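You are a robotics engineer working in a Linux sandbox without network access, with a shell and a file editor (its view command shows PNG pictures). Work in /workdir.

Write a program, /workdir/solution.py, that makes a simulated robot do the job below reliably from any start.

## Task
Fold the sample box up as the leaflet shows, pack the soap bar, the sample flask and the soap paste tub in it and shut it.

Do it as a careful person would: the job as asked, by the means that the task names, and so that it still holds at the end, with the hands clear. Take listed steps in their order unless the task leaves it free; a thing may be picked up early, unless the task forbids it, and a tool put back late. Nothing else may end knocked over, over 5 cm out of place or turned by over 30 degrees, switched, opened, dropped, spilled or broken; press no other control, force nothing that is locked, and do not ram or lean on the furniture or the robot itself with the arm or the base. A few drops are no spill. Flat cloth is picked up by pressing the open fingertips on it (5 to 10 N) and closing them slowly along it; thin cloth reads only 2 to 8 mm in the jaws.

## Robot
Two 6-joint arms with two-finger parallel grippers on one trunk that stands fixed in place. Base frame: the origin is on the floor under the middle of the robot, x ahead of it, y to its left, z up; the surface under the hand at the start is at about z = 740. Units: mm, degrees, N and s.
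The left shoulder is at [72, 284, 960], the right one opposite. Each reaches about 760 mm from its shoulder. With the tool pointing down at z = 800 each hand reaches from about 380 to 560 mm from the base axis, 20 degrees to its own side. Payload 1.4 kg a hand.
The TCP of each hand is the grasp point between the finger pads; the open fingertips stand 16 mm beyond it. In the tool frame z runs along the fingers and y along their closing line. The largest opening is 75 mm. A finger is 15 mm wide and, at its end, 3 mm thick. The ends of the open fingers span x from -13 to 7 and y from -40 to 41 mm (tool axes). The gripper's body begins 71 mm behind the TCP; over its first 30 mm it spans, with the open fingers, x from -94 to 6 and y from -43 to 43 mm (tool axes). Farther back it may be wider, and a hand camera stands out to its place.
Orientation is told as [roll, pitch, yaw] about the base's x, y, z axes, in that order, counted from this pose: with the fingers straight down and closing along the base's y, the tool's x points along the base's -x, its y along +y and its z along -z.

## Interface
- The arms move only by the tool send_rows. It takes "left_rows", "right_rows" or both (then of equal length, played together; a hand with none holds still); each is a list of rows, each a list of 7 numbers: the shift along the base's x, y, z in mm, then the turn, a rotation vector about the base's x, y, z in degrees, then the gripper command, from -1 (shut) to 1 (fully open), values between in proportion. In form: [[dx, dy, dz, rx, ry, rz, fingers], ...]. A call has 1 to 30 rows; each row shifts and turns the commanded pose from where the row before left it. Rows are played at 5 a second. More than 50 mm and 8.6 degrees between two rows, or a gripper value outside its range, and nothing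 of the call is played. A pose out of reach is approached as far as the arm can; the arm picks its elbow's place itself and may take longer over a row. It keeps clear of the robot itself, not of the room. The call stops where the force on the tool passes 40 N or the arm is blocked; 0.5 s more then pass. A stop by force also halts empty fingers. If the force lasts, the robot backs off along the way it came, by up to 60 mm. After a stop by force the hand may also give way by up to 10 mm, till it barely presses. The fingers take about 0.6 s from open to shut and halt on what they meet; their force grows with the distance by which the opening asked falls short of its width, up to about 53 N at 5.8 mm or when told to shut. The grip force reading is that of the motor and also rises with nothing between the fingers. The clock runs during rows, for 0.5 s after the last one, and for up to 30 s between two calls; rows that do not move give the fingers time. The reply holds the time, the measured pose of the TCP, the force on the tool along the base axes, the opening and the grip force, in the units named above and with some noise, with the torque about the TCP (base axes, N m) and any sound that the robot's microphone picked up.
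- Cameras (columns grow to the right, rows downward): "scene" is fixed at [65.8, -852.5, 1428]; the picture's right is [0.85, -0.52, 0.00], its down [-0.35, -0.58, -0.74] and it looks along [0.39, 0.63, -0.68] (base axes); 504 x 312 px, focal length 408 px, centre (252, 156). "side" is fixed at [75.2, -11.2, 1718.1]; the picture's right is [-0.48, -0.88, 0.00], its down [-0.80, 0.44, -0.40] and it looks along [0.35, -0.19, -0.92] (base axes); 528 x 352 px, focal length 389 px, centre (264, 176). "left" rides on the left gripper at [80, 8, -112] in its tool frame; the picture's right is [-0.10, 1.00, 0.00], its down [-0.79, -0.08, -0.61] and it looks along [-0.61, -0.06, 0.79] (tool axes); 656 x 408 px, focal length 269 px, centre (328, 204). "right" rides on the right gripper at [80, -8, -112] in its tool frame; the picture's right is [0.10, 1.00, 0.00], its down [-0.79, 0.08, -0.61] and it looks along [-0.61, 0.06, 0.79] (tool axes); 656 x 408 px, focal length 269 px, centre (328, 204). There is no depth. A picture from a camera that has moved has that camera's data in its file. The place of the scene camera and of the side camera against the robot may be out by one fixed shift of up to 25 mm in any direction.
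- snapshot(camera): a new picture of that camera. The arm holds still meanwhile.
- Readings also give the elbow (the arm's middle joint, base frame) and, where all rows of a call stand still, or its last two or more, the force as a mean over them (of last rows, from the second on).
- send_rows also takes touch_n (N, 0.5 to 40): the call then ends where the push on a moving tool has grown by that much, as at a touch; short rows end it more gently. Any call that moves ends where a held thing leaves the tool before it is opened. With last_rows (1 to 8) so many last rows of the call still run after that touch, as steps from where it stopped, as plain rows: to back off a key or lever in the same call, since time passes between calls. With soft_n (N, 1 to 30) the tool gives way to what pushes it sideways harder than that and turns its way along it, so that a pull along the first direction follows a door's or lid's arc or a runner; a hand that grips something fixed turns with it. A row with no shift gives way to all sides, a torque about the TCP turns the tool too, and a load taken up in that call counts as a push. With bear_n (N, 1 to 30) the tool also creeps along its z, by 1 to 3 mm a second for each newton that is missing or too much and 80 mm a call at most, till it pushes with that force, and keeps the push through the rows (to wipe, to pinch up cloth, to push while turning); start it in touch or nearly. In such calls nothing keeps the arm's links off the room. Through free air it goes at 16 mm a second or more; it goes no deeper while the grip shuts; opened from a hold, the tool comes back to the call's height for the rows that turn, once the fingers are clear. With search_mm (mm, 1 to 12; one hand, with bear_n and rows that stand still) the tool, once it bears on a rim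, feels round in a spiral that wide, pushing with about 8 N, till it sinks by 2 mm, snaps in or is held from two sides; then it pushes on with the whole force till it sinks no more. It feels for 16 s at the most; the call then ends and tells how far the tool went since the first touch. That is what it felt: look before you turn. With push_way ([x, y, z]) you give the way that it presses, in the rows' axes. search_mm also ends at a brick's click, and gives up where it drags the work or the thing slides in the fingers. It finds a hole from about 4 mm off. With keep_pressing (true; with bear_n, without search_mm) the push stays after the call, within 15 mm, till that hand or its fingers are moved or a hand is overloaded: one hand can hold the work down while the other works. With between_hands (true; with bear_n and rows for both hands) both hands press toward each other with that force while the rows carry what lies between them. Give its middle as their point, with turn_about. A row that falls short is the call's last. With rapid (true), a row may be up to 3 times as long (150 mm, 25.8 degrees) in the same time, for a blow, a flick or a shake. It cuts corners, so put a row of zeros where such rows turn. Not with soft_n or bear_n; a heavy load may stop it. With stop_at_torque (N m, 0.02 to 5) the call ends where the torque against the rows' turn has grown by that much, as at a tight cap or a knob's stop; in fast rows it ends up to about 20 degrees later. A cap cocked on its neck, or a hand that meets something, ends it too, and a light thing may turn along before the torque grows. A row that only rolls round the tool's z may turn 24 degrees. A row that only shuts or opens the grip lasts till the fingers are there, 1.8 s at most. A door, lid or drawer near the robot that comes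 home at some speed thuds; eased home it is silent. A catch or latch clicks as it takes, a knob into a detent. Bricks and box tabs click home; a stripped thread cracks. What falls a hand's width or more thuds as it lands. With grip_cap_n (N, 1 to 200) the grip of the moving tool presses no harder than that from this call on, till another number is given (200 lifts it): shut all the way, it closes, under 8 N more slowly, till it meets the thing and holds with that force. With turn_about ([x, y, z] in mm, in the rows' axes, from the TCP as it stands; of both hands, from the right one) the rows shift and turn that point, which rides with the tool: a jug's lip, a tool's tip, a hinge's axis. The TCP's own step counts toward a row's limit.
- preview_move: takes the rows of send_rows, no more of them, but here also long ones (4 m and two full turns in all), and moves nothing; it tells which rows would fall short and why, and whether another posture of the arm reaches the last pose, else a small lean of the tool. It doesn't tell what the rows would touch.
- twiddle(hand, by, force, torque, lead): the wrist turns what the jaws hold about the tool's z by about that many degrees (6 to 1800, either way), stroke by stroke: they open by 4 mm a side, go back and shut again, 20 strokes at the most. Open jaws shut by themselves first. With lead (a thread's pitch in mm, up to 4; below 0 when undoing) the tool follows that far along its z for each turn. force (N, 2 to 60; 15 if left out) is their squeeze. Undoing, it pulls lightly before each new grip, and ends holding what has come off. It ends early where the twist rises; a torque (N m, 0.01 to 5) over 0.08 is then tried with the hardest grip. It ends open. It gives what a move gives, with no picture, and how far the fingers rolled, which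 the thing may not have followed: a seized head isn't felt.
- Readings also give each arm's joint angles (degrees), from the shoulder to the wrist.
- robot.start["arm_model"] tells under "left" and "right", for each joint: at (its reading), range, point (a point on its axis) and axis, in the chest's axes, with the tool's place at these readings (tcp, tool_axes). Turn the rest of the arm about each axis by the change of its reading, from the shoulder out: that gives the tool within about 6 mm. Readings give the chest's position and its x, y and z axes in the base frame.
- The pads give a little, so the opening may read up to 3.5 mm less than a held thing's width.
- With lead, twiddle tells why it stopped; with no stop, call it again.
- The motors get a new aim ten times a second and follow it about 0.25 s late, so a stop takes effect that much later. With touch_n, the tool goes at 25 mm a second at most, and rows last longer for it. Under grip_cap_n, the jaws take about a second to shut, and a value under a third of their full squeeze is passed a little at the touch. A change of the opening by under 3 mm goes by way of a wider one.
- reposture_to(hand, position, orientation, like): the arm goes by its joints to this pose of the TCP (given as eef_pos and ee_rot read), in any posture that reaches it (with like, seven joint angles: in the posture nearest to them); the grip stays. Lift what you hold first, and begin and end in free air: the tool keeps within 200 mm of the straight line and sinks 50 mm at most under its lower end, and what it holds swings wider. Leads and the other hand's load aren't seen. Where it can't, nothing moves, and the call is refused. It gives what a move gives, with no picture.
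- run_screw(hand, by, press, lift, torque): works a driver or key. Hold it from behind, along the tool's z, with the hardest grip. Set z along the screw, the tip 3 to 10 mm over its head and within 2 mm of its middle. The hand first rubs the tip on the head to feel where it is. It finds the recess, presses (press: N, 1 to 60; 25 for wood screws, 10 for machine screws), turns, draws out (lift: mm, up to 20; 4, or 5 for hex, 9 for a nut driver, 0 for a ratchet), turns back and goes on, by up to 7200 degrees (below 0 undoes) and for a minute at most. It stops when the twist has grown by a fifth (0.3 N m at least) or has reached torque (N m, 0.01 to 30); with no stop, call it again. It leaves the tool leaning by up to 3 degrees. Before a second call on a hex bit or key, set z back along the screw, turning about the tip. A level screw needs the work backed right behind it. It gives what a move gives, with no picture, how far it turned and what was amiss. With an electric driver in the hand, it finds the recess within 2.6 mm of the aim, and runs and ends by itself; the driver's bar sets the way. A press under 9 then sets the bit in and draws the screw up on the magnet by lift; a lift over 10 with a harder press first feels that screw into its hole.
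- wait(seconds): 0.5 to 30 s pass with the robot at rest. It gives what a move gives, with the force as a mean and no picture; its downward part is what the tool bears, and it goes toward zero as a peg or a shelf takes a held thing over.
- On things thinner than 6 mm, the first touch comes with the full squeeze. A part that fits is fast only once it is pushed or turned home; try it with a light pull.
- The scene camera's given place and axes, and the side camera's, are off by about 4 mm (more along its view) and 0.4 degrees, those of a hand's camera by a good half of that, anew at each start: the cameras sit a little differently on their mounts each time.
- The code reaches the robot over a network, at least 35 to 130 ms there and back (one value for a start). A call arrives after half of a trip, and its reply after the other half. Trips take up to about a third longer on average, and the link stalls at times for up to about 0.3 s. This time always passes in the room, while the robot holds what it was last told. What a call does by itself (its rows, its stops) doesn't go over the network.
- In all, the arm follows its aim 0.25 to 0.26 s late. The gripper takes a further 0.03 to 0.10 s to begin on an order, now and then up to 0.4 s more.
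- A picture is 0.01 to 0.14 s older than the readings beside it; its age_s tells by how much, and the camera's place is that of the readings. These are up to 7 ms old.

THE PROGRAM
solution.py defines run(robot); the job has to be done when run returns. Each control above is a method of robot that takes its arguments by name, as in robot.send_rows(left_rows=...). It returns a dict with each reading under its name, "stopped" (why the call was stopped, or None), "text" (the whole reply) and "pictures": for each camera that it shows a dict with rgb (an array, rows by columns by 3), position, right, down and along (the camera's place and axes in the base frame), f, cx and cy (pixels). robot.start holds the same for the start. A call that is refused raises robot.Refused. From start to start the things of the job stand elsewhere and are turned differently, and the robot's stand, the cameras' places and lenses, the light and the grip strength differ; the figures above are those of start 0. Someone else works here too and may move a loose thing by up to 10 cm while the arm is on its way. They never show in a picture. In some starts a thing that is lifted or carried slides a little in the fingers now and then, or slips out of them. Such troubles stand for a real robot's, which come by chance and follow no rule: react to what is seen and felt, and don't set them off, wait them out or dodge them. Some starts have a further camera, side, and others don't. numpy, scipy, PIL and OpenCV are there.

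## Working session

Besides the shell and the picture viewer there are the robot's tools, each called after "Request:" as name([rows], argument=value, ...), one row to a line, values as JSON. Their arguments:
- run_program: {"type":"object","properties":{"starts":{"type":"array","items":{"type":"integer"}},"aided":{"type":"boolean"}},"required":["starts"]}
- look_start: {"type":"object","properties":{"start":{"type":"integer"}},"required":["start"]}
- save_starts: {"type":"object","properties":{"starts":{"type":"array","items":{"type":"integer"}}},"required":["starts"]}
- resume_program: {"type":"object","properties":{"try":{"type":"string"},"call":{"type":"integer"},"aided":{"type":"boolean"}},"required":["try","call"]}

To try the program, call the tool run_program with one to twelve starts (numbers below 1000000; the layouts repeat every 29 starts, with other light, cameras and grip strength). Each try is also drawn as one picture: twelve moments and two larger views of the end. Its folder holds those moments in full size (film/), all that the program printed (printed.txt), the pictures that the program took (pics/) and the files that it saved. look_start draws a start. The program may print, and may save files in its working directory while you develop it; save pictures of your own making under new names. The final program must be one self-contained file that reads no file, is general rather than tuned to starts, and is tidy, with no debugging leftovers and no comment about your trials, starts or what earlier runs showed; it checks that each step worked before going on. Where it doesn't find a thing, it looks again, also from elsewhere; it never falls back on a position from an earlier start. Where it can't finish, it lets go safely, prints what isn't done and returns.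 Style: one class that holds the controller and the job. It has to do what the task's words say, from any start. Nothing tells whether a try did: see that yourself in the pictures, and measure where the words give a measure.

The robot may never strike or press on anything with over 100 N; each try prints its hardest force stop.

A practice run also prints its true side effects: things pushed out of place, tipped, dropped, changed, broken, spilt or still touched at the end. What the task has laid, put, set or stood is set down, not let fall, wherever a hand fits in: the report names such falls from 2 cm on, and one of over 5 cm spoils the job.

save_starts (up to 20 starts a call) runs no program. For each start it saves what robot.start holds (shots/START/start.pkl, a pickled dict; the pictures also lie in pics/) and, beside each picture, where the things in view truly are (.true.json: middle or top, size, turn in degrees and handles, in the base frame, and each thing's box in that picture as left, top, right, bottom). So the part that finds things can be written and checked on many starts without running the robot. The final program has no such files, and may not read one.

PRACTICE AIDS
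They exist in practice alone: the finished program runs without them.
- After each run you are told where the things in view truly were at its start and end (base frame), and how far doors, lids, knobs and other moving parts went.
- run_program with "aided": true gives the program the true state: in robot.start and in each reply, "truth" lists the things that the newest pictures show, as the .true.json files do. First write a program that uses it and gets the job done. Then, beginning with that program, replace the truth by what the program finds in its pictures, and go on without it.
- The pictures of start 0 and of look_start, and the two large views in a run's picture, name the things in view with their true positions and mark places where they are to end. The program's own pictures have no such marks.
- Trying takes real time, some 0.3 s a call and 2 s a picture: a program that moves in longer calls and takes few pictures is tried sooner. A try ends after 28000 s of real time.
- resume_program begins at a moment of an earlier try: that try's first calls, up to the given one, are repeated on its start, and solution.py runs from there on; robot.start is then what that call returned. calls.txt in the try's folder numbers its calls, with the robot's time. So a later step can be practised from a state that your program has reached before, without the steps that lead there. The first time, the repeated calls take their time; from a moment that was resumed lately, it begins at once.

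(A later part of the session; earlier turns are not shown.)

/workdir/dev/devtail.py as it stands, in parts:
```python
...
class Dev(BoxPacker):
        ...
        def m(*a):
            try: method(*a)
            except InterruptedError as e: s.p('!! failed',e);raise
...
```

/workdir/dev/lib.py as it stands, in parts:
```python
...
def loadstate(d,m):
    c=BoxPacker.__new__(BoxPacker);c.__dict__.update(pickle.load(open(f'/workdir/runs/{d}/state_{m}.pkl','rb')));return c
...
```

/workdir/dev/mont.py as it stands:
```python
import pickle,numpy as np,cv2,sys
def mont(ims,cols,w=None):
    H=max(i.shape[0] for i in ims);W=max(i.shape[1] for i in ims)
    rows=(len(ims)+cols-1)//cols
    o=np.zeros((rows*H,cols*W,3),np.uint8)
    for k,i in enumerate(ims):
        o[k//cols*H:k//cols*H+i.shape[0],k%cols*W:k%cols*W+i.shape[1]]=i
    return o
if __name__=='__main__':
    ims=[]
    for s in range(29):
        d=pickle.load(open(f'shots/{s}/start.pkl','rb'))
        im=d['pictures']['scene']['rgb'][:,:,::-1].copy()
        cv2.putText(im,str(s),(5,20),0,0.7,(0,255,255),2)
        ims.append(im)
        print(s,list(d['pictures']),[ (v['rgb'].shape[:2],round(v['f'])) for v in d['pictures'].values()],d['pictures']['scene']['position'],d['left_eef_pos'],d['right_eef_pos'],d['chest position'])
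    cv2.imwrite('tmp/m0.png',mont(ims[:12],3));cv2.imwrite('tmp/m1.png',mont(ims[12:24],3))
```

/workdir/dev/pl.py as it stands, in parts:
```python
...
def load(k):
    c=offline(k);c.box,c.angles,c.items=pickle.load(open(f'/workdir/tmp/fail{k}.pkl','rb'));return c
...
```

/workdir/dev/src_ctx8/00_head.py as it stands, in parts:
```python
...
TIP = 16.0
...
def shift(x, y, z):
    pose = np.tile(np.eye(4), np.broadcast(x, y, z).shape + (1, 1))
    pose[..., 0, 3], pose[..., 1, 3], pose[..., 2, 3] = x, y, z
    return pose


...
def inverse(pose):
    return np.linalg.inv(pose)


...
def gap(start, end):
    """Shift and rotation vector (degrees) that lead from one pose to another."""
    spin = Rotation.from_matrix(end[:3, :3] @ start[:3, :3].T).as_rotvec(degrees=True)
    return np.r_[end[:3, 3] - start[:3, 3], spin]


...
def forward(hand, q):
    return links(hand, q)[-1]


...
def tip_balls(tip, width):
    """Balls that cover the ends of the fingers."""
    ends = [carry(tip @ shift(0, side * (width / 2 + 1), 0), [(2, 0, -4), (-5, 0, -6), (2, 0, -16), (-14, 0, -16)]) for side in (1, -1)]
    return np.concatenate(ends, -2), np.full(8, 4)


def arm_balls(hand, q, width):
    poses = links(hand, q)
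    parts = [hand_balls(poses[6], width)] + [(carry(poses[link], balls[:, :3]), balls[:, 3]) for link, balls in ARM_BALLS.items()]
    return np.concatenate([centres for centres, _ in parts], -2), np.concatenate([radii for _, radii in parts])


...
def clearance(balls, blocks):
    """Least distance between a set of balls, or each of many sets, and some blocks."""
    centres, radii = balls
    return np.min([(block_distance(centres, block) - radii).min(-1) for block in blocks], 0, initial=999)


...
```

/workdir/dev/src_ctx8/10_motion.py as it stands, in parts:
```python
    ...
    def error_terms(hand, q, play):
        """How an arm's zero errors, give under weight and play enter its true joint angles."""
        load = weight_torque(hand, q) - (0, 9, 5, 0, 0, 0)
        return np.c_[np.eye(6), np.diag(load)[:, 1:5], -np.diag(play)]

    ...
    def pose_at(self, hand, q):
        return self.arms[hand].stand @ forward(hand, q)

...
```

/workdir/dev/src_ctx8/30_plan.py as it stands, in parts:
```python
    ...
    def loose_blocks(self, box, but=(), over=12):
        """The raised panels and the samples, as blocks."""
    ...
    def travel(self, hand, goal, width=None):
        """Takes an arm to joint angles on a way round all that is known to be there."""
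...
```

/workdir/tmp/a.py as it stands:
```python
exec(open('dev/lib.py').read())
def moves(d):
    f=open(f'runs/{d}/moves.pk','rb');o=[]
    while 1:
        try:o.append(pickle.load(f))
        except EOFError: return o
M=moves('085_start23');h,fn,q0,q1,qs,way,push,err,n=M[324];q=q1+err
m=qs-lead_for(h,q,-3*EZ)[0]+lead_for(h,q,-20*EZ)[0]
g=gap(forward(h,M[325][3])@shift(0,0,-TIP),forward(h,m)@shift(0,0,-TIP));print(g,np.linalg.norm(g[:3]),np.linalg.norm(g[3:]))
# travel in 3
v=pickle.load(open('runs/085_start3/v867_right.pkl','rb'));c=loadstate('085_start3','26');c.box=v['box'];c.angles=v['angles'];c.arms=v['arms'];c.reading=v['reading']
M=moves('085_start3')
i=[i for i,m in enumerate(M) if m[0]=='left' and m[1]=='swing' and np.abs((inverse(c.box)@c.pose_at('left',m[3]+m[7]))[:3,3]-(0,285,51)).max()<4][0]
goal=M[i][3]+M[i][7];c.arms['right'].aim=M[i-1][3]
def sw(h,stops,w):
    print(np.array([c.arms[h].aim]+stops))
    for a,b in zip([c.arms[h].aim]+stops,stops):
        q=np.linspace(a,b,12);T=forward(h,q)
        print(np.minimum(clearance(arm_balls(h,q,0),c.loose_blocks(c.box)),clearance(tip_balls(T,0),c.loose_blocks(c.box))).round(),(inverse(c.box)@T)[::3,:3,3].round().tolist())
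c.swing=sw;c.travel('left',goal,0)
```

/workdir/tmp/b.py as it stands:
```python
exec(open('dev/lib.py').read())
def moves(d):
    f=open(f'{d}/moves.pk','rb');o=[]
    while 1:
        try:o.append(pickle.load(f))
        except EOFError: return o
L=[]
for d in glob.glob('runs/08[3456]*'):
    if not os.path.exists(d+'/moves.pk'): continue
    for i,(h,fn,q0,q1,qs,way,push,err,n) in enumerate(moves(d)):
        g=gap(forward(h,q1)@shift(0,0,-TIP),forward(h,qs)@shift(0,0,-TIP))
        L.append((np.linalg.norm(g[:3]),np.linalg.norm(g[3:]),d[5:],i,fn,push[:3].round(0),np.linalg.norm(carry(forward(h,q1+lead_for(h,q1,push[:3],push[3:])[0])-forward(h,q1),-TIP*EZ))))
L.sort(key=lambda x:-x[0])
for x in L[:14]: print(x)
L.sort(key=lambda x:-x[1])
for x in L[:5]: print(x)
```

```bash
cd /workdir; sed -i "s/08\[3456\]/08[56]/" tmp/b.py; python3 tmp/b.py | sed 's/np.float64//g;s/array//'| awk '{gsub(/[0-9]{10,}/,"");print}'; grep -H " stop " runs/08[56]*/log.txt | cut -c1-200
```

```text
((127.), (17.), '085_start3', 502, 'move', ([  0.,   0., -20.]), (116.))
((125.), (19.), '085_start3', 215, 'grip', ([  0.,   0., -10.]), (74.))
((124.), (19.), '085_start23', 315, 'move', ([  0.,   0., -20.]), (118.))
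((124.), (18.), '085_start13', 193, 'move', ([  0.,  -0., -23.]), (116.))
((123.), (19.), '085_start4', 562, 'move', ([  0.,   0., -20.]), (116.))
((123.), (18.), '085_start4', 513, 'move', ([  0.,   0., -20.]), (116.))
((122.), (20.), '085_start4', 307, 'grip', ([ -0.,  -0., -23.]), (117.))
((122.), (21.), '085_start23', 289, 'move', ([  2.,  -0., -23.]), (117.))
((122.), (20.), '085_start11', 270, 'grip', ([ -0.,  -0., -23.]), (116.))
((121.), (18.), '085_start4', 602, 'settle', ([-0., -0., -2.]), (14.))
((121.), (25.), '085_start2', 282, 'grip', ([  0.,   0., -23.]), (116.))
((121.), (21.), '085_start23', 290, 'grip', ([  2.,  -0., -23.]), (117.))
((121.), (19.), '085_start4', 306, 'move', ([ -0.,  -0., -23.]), (117.))
((121.), (18.), '085_start11', 219, 'move', ([  0.,   0., -20.]), (116.))
((121.), (25.), '085_start2', 282, 'grip', ([  0.,   0., -23.]), (116.))
((120.), (25.), '085_start2', 281, 'move', ([  0.,   0., -23.]), (116.))
((116.), (23.), '085_start3', 178, 'grip', ([  0.,  -1., -23.]), (109.))
((117.), (23.), '085_start0', 46, 'grip', ([  0.,   0., -23.]), (114.))
((120.), (23.), '085_start2', 384, 'grip', ([  0.,  -0., -23.]), (116.))
runs/085_start0/log.txt:324 stop in row 10 (left hand): the held thing left the tool; the commanded pose is now the measured one w36.5 g5 w0.0 g41 Ls=85 Rs=85 iw=118 wt=22
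runs/085_start1/log.txt:310 stop in row 1 (right hand): the force on the tool passed its limit at 40 N (the readings are from after the stop); the commanded pose is now the measured one w74.5 g0 w40.6
runs/085_start1/log.txt:606 stop in row 9 (right hand): the force on the tool passed its limit at 44 N (the readings are from after the stop); the commanded pose is now the measured one w2.5 g30 w0.0 
runs/085_start1/log.txt:609 stop in row 5 (right hand): the arm was blocked; the commanded pose is now the measured one w2.4 g31 w0.0 g0 box(317 66 758 y26 t9)
runs/085_start1/log.txt:701 stop in row 4 (left hand): the held thing left the tool; the commanded pose is now the measured one w0.0 g46 w0.0 g0 Rbe=88 ask(519 -177 750 y104 t0) box(447 -61 741 y24 t0
runs/085_start1/log.txt:771 stop in row 10 (right hand): the force on the tool passed its limit at 40 N (the readings are from after the stop); the commanded pose is now the measured one w2.3 g26 w0.0
runs/085_start1/log.txt:777 stop in row 1 (right hand): the force on the tool passed its limit at 40 N (the readings are from after the stop); the commanded pose is now the measured one w30.3 g0 w0.0 
runs/085_start11/log.txt:324 stop in row 13 (left hand): the held thing left the tool; the commanded pose is now the measured one w13.0 g4 w0.2 g37 box(420 95 741 y156 t0) fw=90 iw=121 wt=54
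runs/085_start13/log.txt:556 stop in row 10 (right hand): the force on the tool passed its limit at 40 N (the readings are from after the stop); the commanded pose is now the measured one w2.4 g27 w0.
runs/085_start17/log.txt:54 stop in row 1 (left hand): the arm was blocked (hand on something outside); the commanded pose is now the measured one w39.4 g0 w75.1 g0 
runs/085_start18/log.txt:320 stop in row 10 (right hand): the held thing left the tool; the commanded pose is now the measured one w0.1 g43 w36.8 g3 Ls=85 Rs=85 fw=89 iw=113 wt=26
runs/085_start18/log.txt:321 stop (right hand): the held thing left the tool; the commanded pose is now the measured one w0.1 g43 w39.1 g1 iw=115 wt=22
runs/085_start2/log.txt:434 stop in row 10 (left hand): the held thing left the tool; the commanded pose is now the measured one w36.4 g2 w0.0 g39 Ls=84 Rs=84 fw=89 iw=112 wt=24
runs/085_start2/log.txt:437 stop in row 5 (right hand): the arm was blocked; the commanded pose is now the measured one w36.2 g2 w0.0 g39 Ls=85 Rs=85 iw=114 wt=22
runs/085_start23/log.txt:452 stop in row 10 (left hand): the held thing left the tool; the commanded pose is now the measured one w36.1 g4 w0.0 g40 Ls=85 Rs=85 iw=119 wt=17
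runs/085_start23/log.txt:455 stop in row 5 (right hand): the arm was blocked (hand on something outside); the commanded pose is now the measured one w36.0 g2 w0.0 g41 iw=121 wt=15
runs/085_start23/log.txt:519 stop  left hand out of reach, approached as far as the arm can: row 1 (row 1: the arm can't take that pose from this posture; short by 0.0 mm and 4.0 degree w30.3 g0 w0.0 
runs/085_start23/log.txt:724 stop in row 5 (right hand): the arm was blocked (hand on something outside); the commanded pose is now the measured one w74.9 g0 w0.0 g40 
runs/085_start3/log.txt:427 stop  right hand out of reach, approached as far as the arm can: row 1 (row 1: the arm can't take that pose from this posture; short by 0.0 mm and 4.0 degre w0.0 g40 w13.6 
runs/085_start3/log.txt:432 stop in row 4 (right hand): the held thing left the tool; the commanded pose is now the measured one w0.0 g40 w13.5 g3 iw=120 wt=53
runs/085_start4/log.txt:293 stop in row 4 (right hand): the held thing left the tool; the commanded pose is now the measured one w0.0 g40 w13.1 g2 iw=120 wt=53
runs/085_start4/log.txt:786 stop in row 5 (left hand): the arm was blocked (hand on something outside); the commanded pose is now the measured one w0.0 g40 w45.3 g0 Lbe=99 Rbe=96 ask(417 -139 753 y-38
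runs/086_start17/log.txt:167 stop  left hand out of reach, approached as far as the arm can: row 15 (row 15: joint 4 at its end (1 is at the shoulder); short by 21.0 mm and 7.0 degrees) w58.8 g0 w75.1
runs/086_start34/log.txt:87 stop in row 1 (left hand): the force on the tool passed its limit at 40 N (the readings are from after the stop); the commanded pose is now the measured one w40.3 g0 w75.0 
runs/086_start34/log.txt:115 stop in row 1 (left hand): the force on the tool passed its limit at 40 N (the readings are from after the stop); the commanded pose is now the measured one w38.9 g0 w75.0
runs/086_start39/log.txt:110 stop  left hand out of reach, approached as far as the arm can: row 1 (row 1: the arm can't take that pose from this posture; short by 0.0 mm and 4.0 degree w58.5 g0 w75.5
runs/086_start39/log.txt:125 stop  left hand out of reach, approached as far as the arm can: row 1 (row 1: the arm can't take that pose from this posture; short by 0.0 mm and 3.0 degree w58.9 g0 w75.5
runs/086_start39/log.txt:153 stop  left hand out of reach, approached as far as the arm can: row 1 (row 1: the arm can't take that pose from this posture; short by 0.0 mm and 4.0 degree w59.1 g0 w75.5
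```

```bash
cd /workdir; cat > tmp/b.py <<'E'
exec(open('dev/lib.py').read())
def moves(d):
    f=open(f'{d}/moves.pk','rb');o=[]
    while 1:
        try:o.append(pickle.load(f))
        except EOFError: return o
L=[]
P=lambda h,q:forward(h,q)@shift(0,0,-TIP)
for d in glob.glob('runs/08[56]*'):
    M=moves(d);last={}
    for i,(h,fn,q0,q1,qs,way,push,err,n) in enumerate(M):
        g=gap(P(h,q1),P(h,qs))
        if np.linalg.norm(push[:3])>12 and h in last:
            L.append((np.linalg.norm(g[:3]),np.linalg.norm(gap(P(h,last[h]),P(h,qs))[:3]),np.abs(qs-q1).max(),d[5:],i,fn,qs-q1,n))
        last[h]=qs
for k in (0,1,2):
  L.sort(key=lambda x:-x[k])
  for x in L[:6]: print('%.0f %.0f %.1f'%x[:3],*x[3:])
  print()
E
python3 tmp/b.py; for x in "2 434 440" "23 452 457" "23 722 726" "4 784 789" "17 52 56"; do set -- $x; awk -v a=$2 -v b=$3 '$1>=a&&$1<=b' runs/085_start$1/log.txt | sed 's/  */ /g'| cut -c1-260; echo; done
```

```text
128 101 8.6 085_start3 502 move [-0.4  8.6  4.2  4.6 -0.3  1.2] 5
124 90 8.5 085_start23 315 move [-0.4  6.3  3.5  8.5  0.5  2.2] 5
124 44 8.2 085_start13 193 move [ 0.5  8.2  3.5  6.9 -6.5  2.1] 13
124 98 11.6 085_start4 562 move [ 0.3  7.3  4.3  3.6 11.6  0. ] 5
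123 98 7.1 085_start4 513 move [ 0.1  7.1  4.2  6.7  6.3 -1.3] 5
123 0 10.7 085_start4 307 grip [ 0.3  6.6  3.  10.7 -6.3  2.1] 1

79 114 11.3 085_start3 53 move [ -0.5   6.5   0.8 -11.3  10.1  -4.2] 13
120 114 14.9 085_start2 281 move [-0.1  4.4  3.6 14.9 -4.8 -3.3] 13
80 112 12.6 085_start3 370 move [  0.4   6.4   1.1 -12.6 -10.2   4.4] 13
94 106 20.1 085_start0 325 move [ -0.7   4.7  -0.8 -20.1   1.3  -6.4] 13
101 106 21.7 085_start13 385 move [  0.2   4.3  -0.8 -21.7   2.3   5.5] 13
116 105 10.8 085_start0 45 move [ 0.4  6.9  3.3 10.8 -9.4  2.3] 13

105 0 23.4 085_start18 408 grip [  0.2   4.   -0.6 -23.4  -1.2   5. ] 1
104 101 23.0 085_start18 407 move [  0.3   4.2  -0.7 -23.   -0.8   5.2] 13
106 0 22.9 085_start1 423 grip [  0.3   4.3  -0.8 -22.9   1.1   4.9] 1
102 0 22.5 085_start13 386 grip [  0.    4.1  -0.5 -22.5   2.    4.9] 1
104 102 22.2 085_start1 422 move [  0.5   4.5  -1.  -22.2   1.6   5.6] 13
98 0 21.7 085_start2 528 grip [ -0.1   4.   -0.4 -21.7   3.9  -5.1] 1

434 stop in row 10 (left hand): the held thing left the tool; the commanded pose is now the measured one w36.4 g2 w0.0 g39 Ls=84 Rs=84 fw=89 iw=112 wt=24
437 stop in row 5 (right hand): the arm was blocked; the commanded pose is now the measured one w36.2 g2 w0.0 g39 Ls=85 Rs=85 iw=114 wt=22
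439 1101.5 R aim[ 3 34 8] e[0. 0. 0.] F[1 1 1] w0.0 g39 iw=115 wt=21
439 1101.5 L aim[ 46 -69 22] e[0. 0. 0.] F[1 0 1] w36.2 g2 
440 1103.4 L aim[ 45 -78 22] e[ 0.2 2.6 -3.4] F[-2 -3 4] w19.8 g17 Ls=87 Rs=87 fw=90 iw=121 wt=40

452 stop in row 10 (left hand): the held thing left the tool; the commanded pose is now the measured one w36.1 g4 w0.0 g40 Ls=85 Rs=85 iw=119 wt=17
455 stop in row 5 (right hand): the arm was blocked (hand on something outside); the commanded pose is now the measured one w36.0 g2 w0.0 g41 iw=121 wt=15
457 1155.1 R aim[ 6 37 6] e[0. 0. 0.] F[0 1 1] w0.0 g40 
457 1155.1 L aim[ 47 -66 20] e[0. 0. 0.] F[ 0 -1 2] w35.9 g2 

722 1832.5 R aim[45 -5 13] e[ 2.9 -1.1 0.7] F[4 9 2] w0.0 g40 
723 1834.3 R aim[45 -5 7] e[ 2.2 1.8 -1.5] F[1 0 4] w0.0 g40 box(403 278 741 y170 t0) bw=0
724 stop in row 5 (right hand): the arm was blocked (hand on something outside); the commanded pose is now the measured one w74.9 g0 w0.0 g40 
726 1838.0 R aim[49 -4 5] e[0. 0. 0.] F[1 0 1] w0.0 g40 box(404 278 741 y170 t0)

784 2066.6 L aim[ 0 90 9] e[-3.3 4.1 34.9] F[-7 15 26] w0.0 g40 Lbe=103 Rbe=99 ask(417 -137 753 y-37 t0) bar(344 -148 754 y-30 t0)
785 2068.7 L aim[ 0 90 3] e[-3.3 3.3 39.9] F[-11 14 28] w0.0 g41 Lbe=100 Rbe=97 ask(417 -138 753 y-38 t0) box(381 -155 741 y-33 t0) bw=75 tub(403 -202 753 y141 t0)
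786 stop in row 5 (left hand): the arm was blocked (hand on something outside); the commanded pose is now the measured one w0.0 g40 w45.3 g0 Lbe=99 Rbe=96 ask(417 -139 753 y-38 t0) bar(344 -149 754 y-30 t0) box(381 -156 741 y-33 t0) flap=112 tub(403 -203 753 y
789 2072.7 R aim[-12 -64 103] e[-2. 2.8 -1.2] F[ 1 -6 3] w45.4 g0 Lbe=94 Rbe=91 box(381 -155 741 y-33 t0) bw=74
789 2072.7 L aim[-3 97 49] e[-0.2 0.9 -0.1] F[-1 2 1] w0.0 g40 

52 131.8 L aim[107 0 18] e[ -9.6 1. -11.6] F[ 1 1 17] w33.6 g0 Rs=0 box(366 162 741 y-6 t0)
54 stop in row 1 (left hand): the arm was blocked (hand on something outside); the commanded pose is now the measured one w39.4 g0 w75.1 g0 
56 147.5 L aim[106 1 16] e[0. 0. 0.] F[0 0 2] w39.4 g0 
```

```bash
cd /workdir; W=170 dev/st 085_start18 23 | grep -v ' w7[45]\.\|sure' | tail -42 | head -30; echo; W=170 dev/st 085_start4 21 | grep -v ' w7[45]\.\|sure' | tail -42 | head -28
```

```text
 vis chk [-1.8 0.9 0.3]
747  R[-22 -26 33] e[-0.9 1.1 2.5] F[1 0 2] w0.1 g43
748  R[-22 -26 27] e[-3.7 1. 1.1] F[0 -1 6] w0.1 g43
749  R[-22 -26 27] e[-5.6 0.9 -1.9] F[-1 -1 18] w0.1 g43
750  L[0 286 47] e[-4.4 0.8 -2.1] F[1 0 1] w0.3 g44 tub(452 120 753 y152 t0)
751  L[0 256 37] e[-3.2 3.7 0.1] F[-1 5 4] w0.3 g43 flap=64 lid=0 tub(453 119 753 y152 t0)
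753  L[0 26 132] e[0.3 -3.4 3.5] F[-3 3 2] w0.3 g43 Lbe=90 bar(397 80 754 y35 t0) flap=59 lid=36
754  R[-22 -26 27] e[-2.4 1.9 1.] F[-4 -1 5] w0.1 g44
755  R[-22 -56 72] e[2.1 -2. -0.7] F[0 1 -2] w0.1 g43 bw=91
756  R[-359 -300 313] e[-1.9 -1.1 6.8] F[0 1 -1] w0.1 g43 Rbe=90
758  L[0 11 84] e[1.4 -2. 0.2] F[0 1 3] w0.3 g43 ask(393 160 753 y40 t0) lid=66
759  R[0 -69 126] e[-1.3 2.6 -0.1] F[-6 0 -1] w45.7 g0 lid=67
760  R[0 -59 113] e[0.6 -1. 2.6] F[1 0 2] w45.7 g0
761  R[0 -59 113] e[1.2 -0.2 -0.4] F[-1 -1 2] w45.7 g0
762  R[0 -59 101] e[-3.9 -0.7 -2.1] F[1 1 2] w45.7 g0 bw=90 lid=68
763  L[0 93 23] e[-3.4 1. 0.1] F[0 0 1] w0.3 g44 lid=69
764  L[0 87 9] e[3.2 -0.5 0.6] F[-3 2 2] w0.3 g43
765  L[0 87 3] e[5.4 0.7 -2.2] F[0 3 4] w0.3 g44
766  L[0 87 3] e[6. 2.7 -5.8] F[1 2 19] w0.3 g43 wt=86
767  R[0 -41 85] e[-3.7 5.4 2.3] F[-1 -4 4] w45.7 g1 Lbe=89 Lw=95 Rbe=89 ask(390 161 753 y38 t0) bar(392 81 754 y33 t0) box(407 112 741 y33 t0) bw=87 flap=60 lid=83 tub(4
768  R[0 -45 66] e[3.9 4.3 11.3] F[0 -2 4] w45.9 g1 flap=41 lid=88
769  R[0 -50 61] e[0.1 4.6 3.7] F[-6 -1 2] w45.7 g0 Lbe=90 Rbe=90 bw=90 lid=86
770  R[0 -44 56] e[0.7 -1. 6.6] F[-7 -2 4] w45.7 g0 bw=91 flap=37
771  R[0 -44 56] e[0.6 -0.9 6.4] F[-4 -1 5] w45.7 g0
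772  R[0 -44 56] e[0.7 -1. 5.9] F[-4 -1 5] w45.7 g0
773  R[0 -44 56] e[0.5 -1.1 4.5] F[-5 -1 8] w45.7 g0 flap=32
774  R[0 -44 56] e[0.3 -1.1 4.] F[-4 -1 7] w45.7 g0 flap=30 lid=87
775  R[0 -44 56] e[0.4 -1. 3.7] F[-4 -1 8] w45.7 g0 flap=29
776  R[0 -44 56] e[0.3 -1.3 3.2] F[-2 -1 9] w45.7 g0 flap=28
777  R[0 -44 56] e[-0. -0.8 2.6] F[-2 0 9] w45.7 g0 flap=26

653  R[-22 -25 26] e[-1.9 -2.1 -1.4] F[1 -3 18] w0.1 g42 ask(409 -149 753 y-41 t0) bar(331 -161 754 y-39 t0) tub(385 -212 753 y134 t0)
654  L[0 290 36] e[-2.3 -1.2 -1.2] F[-6 -4 0] w0.0 g39
655  L[0 260 26] e[-2.3 0.5 -0.2] F[7 3 -3] w0.0 g39 flap=56 lid=5
657  L[0 25 131] e[-3.2 -5.9 2.4] F[1 1 4] w0.0 g39 bar(331 -160 754 y-39 t0) box(369 -167 741 y-40 t0) bw=91 flap=58 lid=37
658  R[-22 -25 26] e[-2.6 1. 0.8] F[1 -2 5] w0.1 g42 lid=38
659  R[-22 -55 71] e[-4.3 -1.6 -2.3] F[1 2 -2] w0.1 g42 bar(331 -159 754 y-39 t0)
660  R[52 -178 309] e[-1.9 -2.4 -1.1] F[0 2 3] w0.1 g42 Lbe=90 Rbe=90 bar(331 -160 754 y-39 t0) box(369 -168 741 y-40 t0) flap=57
662  L[0 11 84] e[-2. -4.9 1.8] F[0 1 4] w0.0 g39 lid=67
663  L[0 11 84] e[-2. -3.3 -0.7] F[-1 -1 4] w0.0 g39 lid=68
664  L[0 11 84] e[-0.8 -0.7 0.1] F[3 -2 1] w0.0 g39 bw=90 lid=69
665  R[0 -71 126] e[-2.8 -4.5 -3.8] F[1 -1 2] w45.4 g0
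666  R[0 -61 113] e[-4. -5.9 -3.5] F[-1 -2 1] w45.4 g0
667  R[0 -61 113] e[-3.4 -3.8 -2.4] F[-2 -3 -1] w45.4 g0
668  R[0 -61 113] e[-0.5 1.3 -0.1] F[-2 -3 -1] w45.4 g0
669  R[0 -61 101] e[-1.1 0.4 -3.] F[0 0 1] w45.4 g0
670  L[0 94 24] e[-1. -3.4 1.9] F[1 1 2] w0.0 g39
671  L[0 88 10] e[-1.1 -0.5 1.6] F[0 1 2] w0.0 g39
672  L[0 88 4] e[-3.7 0.9 -1.7] F[-3 2 7] w0.0 g39
673  L[0 88 4] e[-7.1 -0.5 -6.5] F[-1 1 19] w0.0 g39
674  R[0 -44 84] e[-1. 4.3 0.1] F[-3 -5 1] w45.8 g0 Lbe=89 Rbe=89 ask(412 -146 753 y-40 t0) bar(334 -157 754 y-38 t0) box(373 -164 741 y-39 t0) bw=86 flap=88 lid=76 tub(3
675  R[0 -48 65] e[-0.1 5.3 8.2] F[2 -4 10] w46.0 g2 Rfe=91 bar(335 -157 754 y-38 t0) flap=92 fw=91 lid=79
676  R[0 -53 59] e[0.7 11.3 19.1] F[0 -4 13] w45.3 g0 Rfe=90 flap=90 fw=89
677  R[0 -47 54] e[0.7 5.9 23.7] F[1 -7 19] w45.1 g0
678  R[0 -47 54] e[0.8 6. 23.7] F[0 -8 18] w45.1 g0
679  R[0 -47 54] e[0.7 6. 23.6] F[1 -6 19] w45.1 g0
680  R[0 -47 54] e[0.8 6. 23.5] F[3 -6 21] w45.1 g0
681  R[0 -47 54] e[0.8 6. 23.3] F[2 -6 21] w45.1 g0 flap=89
682  R[0 -47 54] e[0.8 6. 23.3] F[2 -7 21] w45.1 g0
```

```bash
cd /workdir; W=170 dev/st 085_start3 27 | grep -v ' w7[45]\.\|sure' | head -24; python3 tmp/a.py 2>&1 | tail
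```

```text
== STEP 27 shut the lid
=to [-375. -30. -10.]
827  L[-92 -45 60] e[-5. -3.7 -0.5] F[0 1 1] w30.6 g0
 vis chk [-0.5 -0.2 0.2]
829  L[-92 -45 30] e[-3.7 -3.5 -0.8] F[1 0 1] w30.6 g0
830  L[-92 -45 30] e[-1.2 -3.5 -2.6] F[0 0 2] w2.3 g30 ask(358 235 753 y-19 t0) bar(366 168 754 y160 t0) box(350 191 741 y-20 t0) tub(294 193 753 y43 t0)
831  L[-74 -46 32] e[-3.2 -3.1 -0.5] F[-3 0 0] w2.4 g29 ask(365 243 755 y-11 t1) bar(381 178 755 y167 t1) box(362 199 743 y-12 t1) tub(306 193 756 y51 t1)
832  L[-74 -46 32] e[1.7 -0.1 0.4] F[1 0 -3] w2.4 g30 ask(367 249 756 y-9 t1) bar(385 184 756 y170 t1) box(366 204 744 y-10 t1) tub(310 196 757 y53 t1)
833  L[-74 -46 32] e[3.7 0.3 1.3] F[0 0 -2] w30.6 g0 ask(367 249 753 y-9 t0) bar(385 184 754 y170 t0) box(366 204 741 y-10 t0) tub(310 196 753 y53 t0)
834  L[-74 -46 65] e[1.8 0.6 1.1] F[-1 -1 -2] w30.6 g0
836  L[-104 119 309] e[-0.7 -1.2 1.8] F[0 0 -2] w30.6 g0
 vis obs 6s [-1.2 0.6 0.6]
=to [-375. -30. -10.]
846  L[-92 -45 60] e[-3.9 -0.9 -1.2] F[0 1 1] w30.3 g0
 vis chk [0. 0.4 0.6]
848  L[-92 -45 30] e[-3.2 -0.5 -0.9] F[0 0 2] w30.3 g0
849  L[-92 -45 30] e[-0.6 -1.4 -1.7] F[-1 1 3] w2.3 g30 ask(366 248 753 y-9 t0) bar(385 184 754 y169 t0) box(365 204 741 y-10 t0) tub(309 196 753 y53 t0)
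850  L[-93 -48 32] e[-2.4 0.3 -1.9] F[3 0 -4] w2.3 g29 ask(363 248 755 y-9 t1) bar(382 183 755 y170 t1) box(362 203 743 y-10 t1) tub(306 195 755 y54 t1)
851  L[-93 -48 32] e[-3.1 -0.2 0.5] F[0 -1 -4] w2.2 g29 ask(361 247 756 y-9 t1) bar(380 183 756 y170 t1) box(360 203 744 y-10 t1) tub(305 195 757 y54 t1)
852  L[-93 -48 32] e[-2.5 -0.9 0.4] F[-2 -1 1] w2.2 g30 ask(362 247 756 y-9 t1) bar(381 183 756 y170 t1) box(361 203 744 y-10 t1)
853  L[-93 -48 32] e[2.9 -1.6 2.1] F[-2 -1 1] w30.5 g0 ask(362 247 753 y-9 t0) bar(381 183 754 y170 t0) box(361 203 741 y-10 t0) bw=25 tub(305 195 753 y54 t0)
854  L[-93 -48 65] e[1.7 -1.7 2.] F[0 0 -3] w30.5 g0
856  L[-102 119 309] e[-1. -4.4 4.4] F[-1 -1 -3] w30.5 g0
 vis obs 4s [-1.9 0.6 0.6]
[ 48.6 574.7 -23.   23.4  58.3  96.8] 577.2424933984981 115.41171091459927
Traceback (most recent call last):
  File "/workdir/tmp/a.py", line 13, in <module>
    i=[i for i,m in enumerate(M) if m[0]=='left' and m[1]=='swing' and np.abs((inverse(c.box)@c.pose_at('left',m[3]+m[7]))[:3,3]-(0,285,51)).max()<4][0]
      ~~~~~~~~~~~~~~~~~~~~~~~~~~~~~~~~~~~~~~~~~~~~~~~~~~~~~~~~~~~~~~~~~~~~~~~~~~~~~~~~~~~~~~~~~~~~~~~~~~~~~~~~~~~~~~~~~~~~~~~~~~~~~~~~~~~~~~~~~~~~~~~^^^
IndexError: list index out of range
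```

```bash
cd /workdir; awk '$1>=864&&$1<=877' runs/085_start3/log.txt | sed 's/  */ /g'| cut -c1-150; cat > tmp/a.py <<'E'
exec(open('dev/lib.py').read())
def moves(d):
    f=open(f'runs/{d}/moves.pk','rb');o=[]
    while 1:
        try:o.append(pickle.load(f))
        except EOFError: return o
v=pickle.load(open('runs/085_start3/v867_right.pkl','rb'));c=loadstate('085_start3','26');c.box=v['box'];c.angles=v['angles'];c.arms=v['arms'];c.reading=v['reading']
M=moves('085_start3')
D=[np.abs((inverse(c.box)@c.pose_at('left',m[3]+c.error_terms('left',m[3],m[5])@c.arms['left'].error[:16]))[:3,3]-(0,285,51)).max() if m[0]=='left' and m[1]=='swing' else 999 for m in M]
i=int(np.argmin(np.maximum(D,12)));print(i,D[i],len(M))
T=lambda h,m: m[3]+c.error_terms(h,m[3],m[5])@c.arms[h].error[:16]+m[7]
goal=T('left',M[i]);c.arms['right'].aim=T('right',M[i-1]);print(c.angles)
def sw(h,stops,w):
    print(np.array([c.arms[h].aim]+stops))
    for a,b in zip([c.arms[h].aim]+stops,stops):
        q=np.linspace(a,b,24);T=c.pose_at(h,q)
        print(np.minimum(clearance(arm_balls(h,q,0),c.loose_blocks(c.box)),clearance(tip_balls(T,0),c.loose_blocks(c.box))).round(),(inverse(c.box)@T)[::4,:3,3].round().tolist())
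c.swing=sw;c.travel('left',goal,0);print(gap(np.eye(4),c.arms['left'].stand))
E
python3 tmp/a.py | sed 's/np.float64//g'
```

```text
865 2124.8 R aim[ 37 -548 308] e[-0.5 -0.6 1.3] F[2 2 4] w75.2 g0 
866 2133.1 R aim[-22 -25 71] e[-5.6 -5. -1.1] F[0 0 1] w0.2 g40 
867 look right 
868 2135.2 R aim[-22 -25 32] e[-4.4 -2.5 -1. ] F[ 0 -1 3] w0.2 g40 
869 2136.2 R aim[-22 -25 32] e[-4.5 -0.1 -1.1] F[-1 -4 3] w0.2 g40 
870 2137.1 R aim[-22 -25 32] e[ 0.2 -1.3 -1.3] F[-3 -5 1] w0.2 g40 
871 2139.1 R aim[-22 -25 26] e[ 0.1 1. -0.8] F[-1 -4 4] w0.2 g41 
872 2140.3 R aim[-22 -25 26] e[-3.1 -1.1 -5.7] F[-2 -3 14] w0.2 g40 
873 2143.7 L aim[ 0 285 51] e[-5.6 -1. -1.1] F[-3 -5 1] w0.2 g42 flap=53 lid=-4
874 2144.8 L aim[ 0 255 41] e[-3.2 -4.3 0.8] F[ 3 5 -1] w0.2 g43 bar(382 183 754 y170 t0) flap=52 lid=-3
876 2156.5 L aim[ 0 27 133] e[-2.8 -8.1 1.4] F[2 3 0] w0.2 g43 bw=16
877 2157.8 R aim[-22 -25 26] e[ 1.5 2. -1.2] F[-1 -1 2] w0.2 g41 bar(383 184 754 y169 t0)
658 3.166384506105544 740
{'left side': 89.5, 'right side': 89.5, 'left front ear': 89.5, 'right front ear': 89.5, 'left back ear': (87.97815080621912), 'right back ear': (86.08557396024445), 'front wall': 89.5, 'wall top': 89.5, 'inner wall': 89.5, 'back wall': (25.44714987773032), 'lid': (-0.5164346126396961), 'lid flap': (60.845435160706), 'left lid wing': (99.87318818236085), 'right lid wing': (97.57268689499915)}
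[[-10.  -12.   95.   80.   90.    0. ]
 [-38.8  62.   58.   77.7  56.3 -49. ]]
[225. 218. 210. 202. 194. 185. 176. 167. 156. 143. 130. 116. 101.  86.  71.  55.  39.  23.   8.  -3.  -3.   4.  17.  27.] [[-97.0, 117.0, 309.0], [-62.0, 142.0, 287.0], [-32.0, 172.0, 254.0], [-10.0, 205.0, 211.0], [3.0, 238.0, 158.0], [6.0, 267.0, 99.0]]
[ 3.4  4.  -4.6  0.1 -0.8 -0.2]
```

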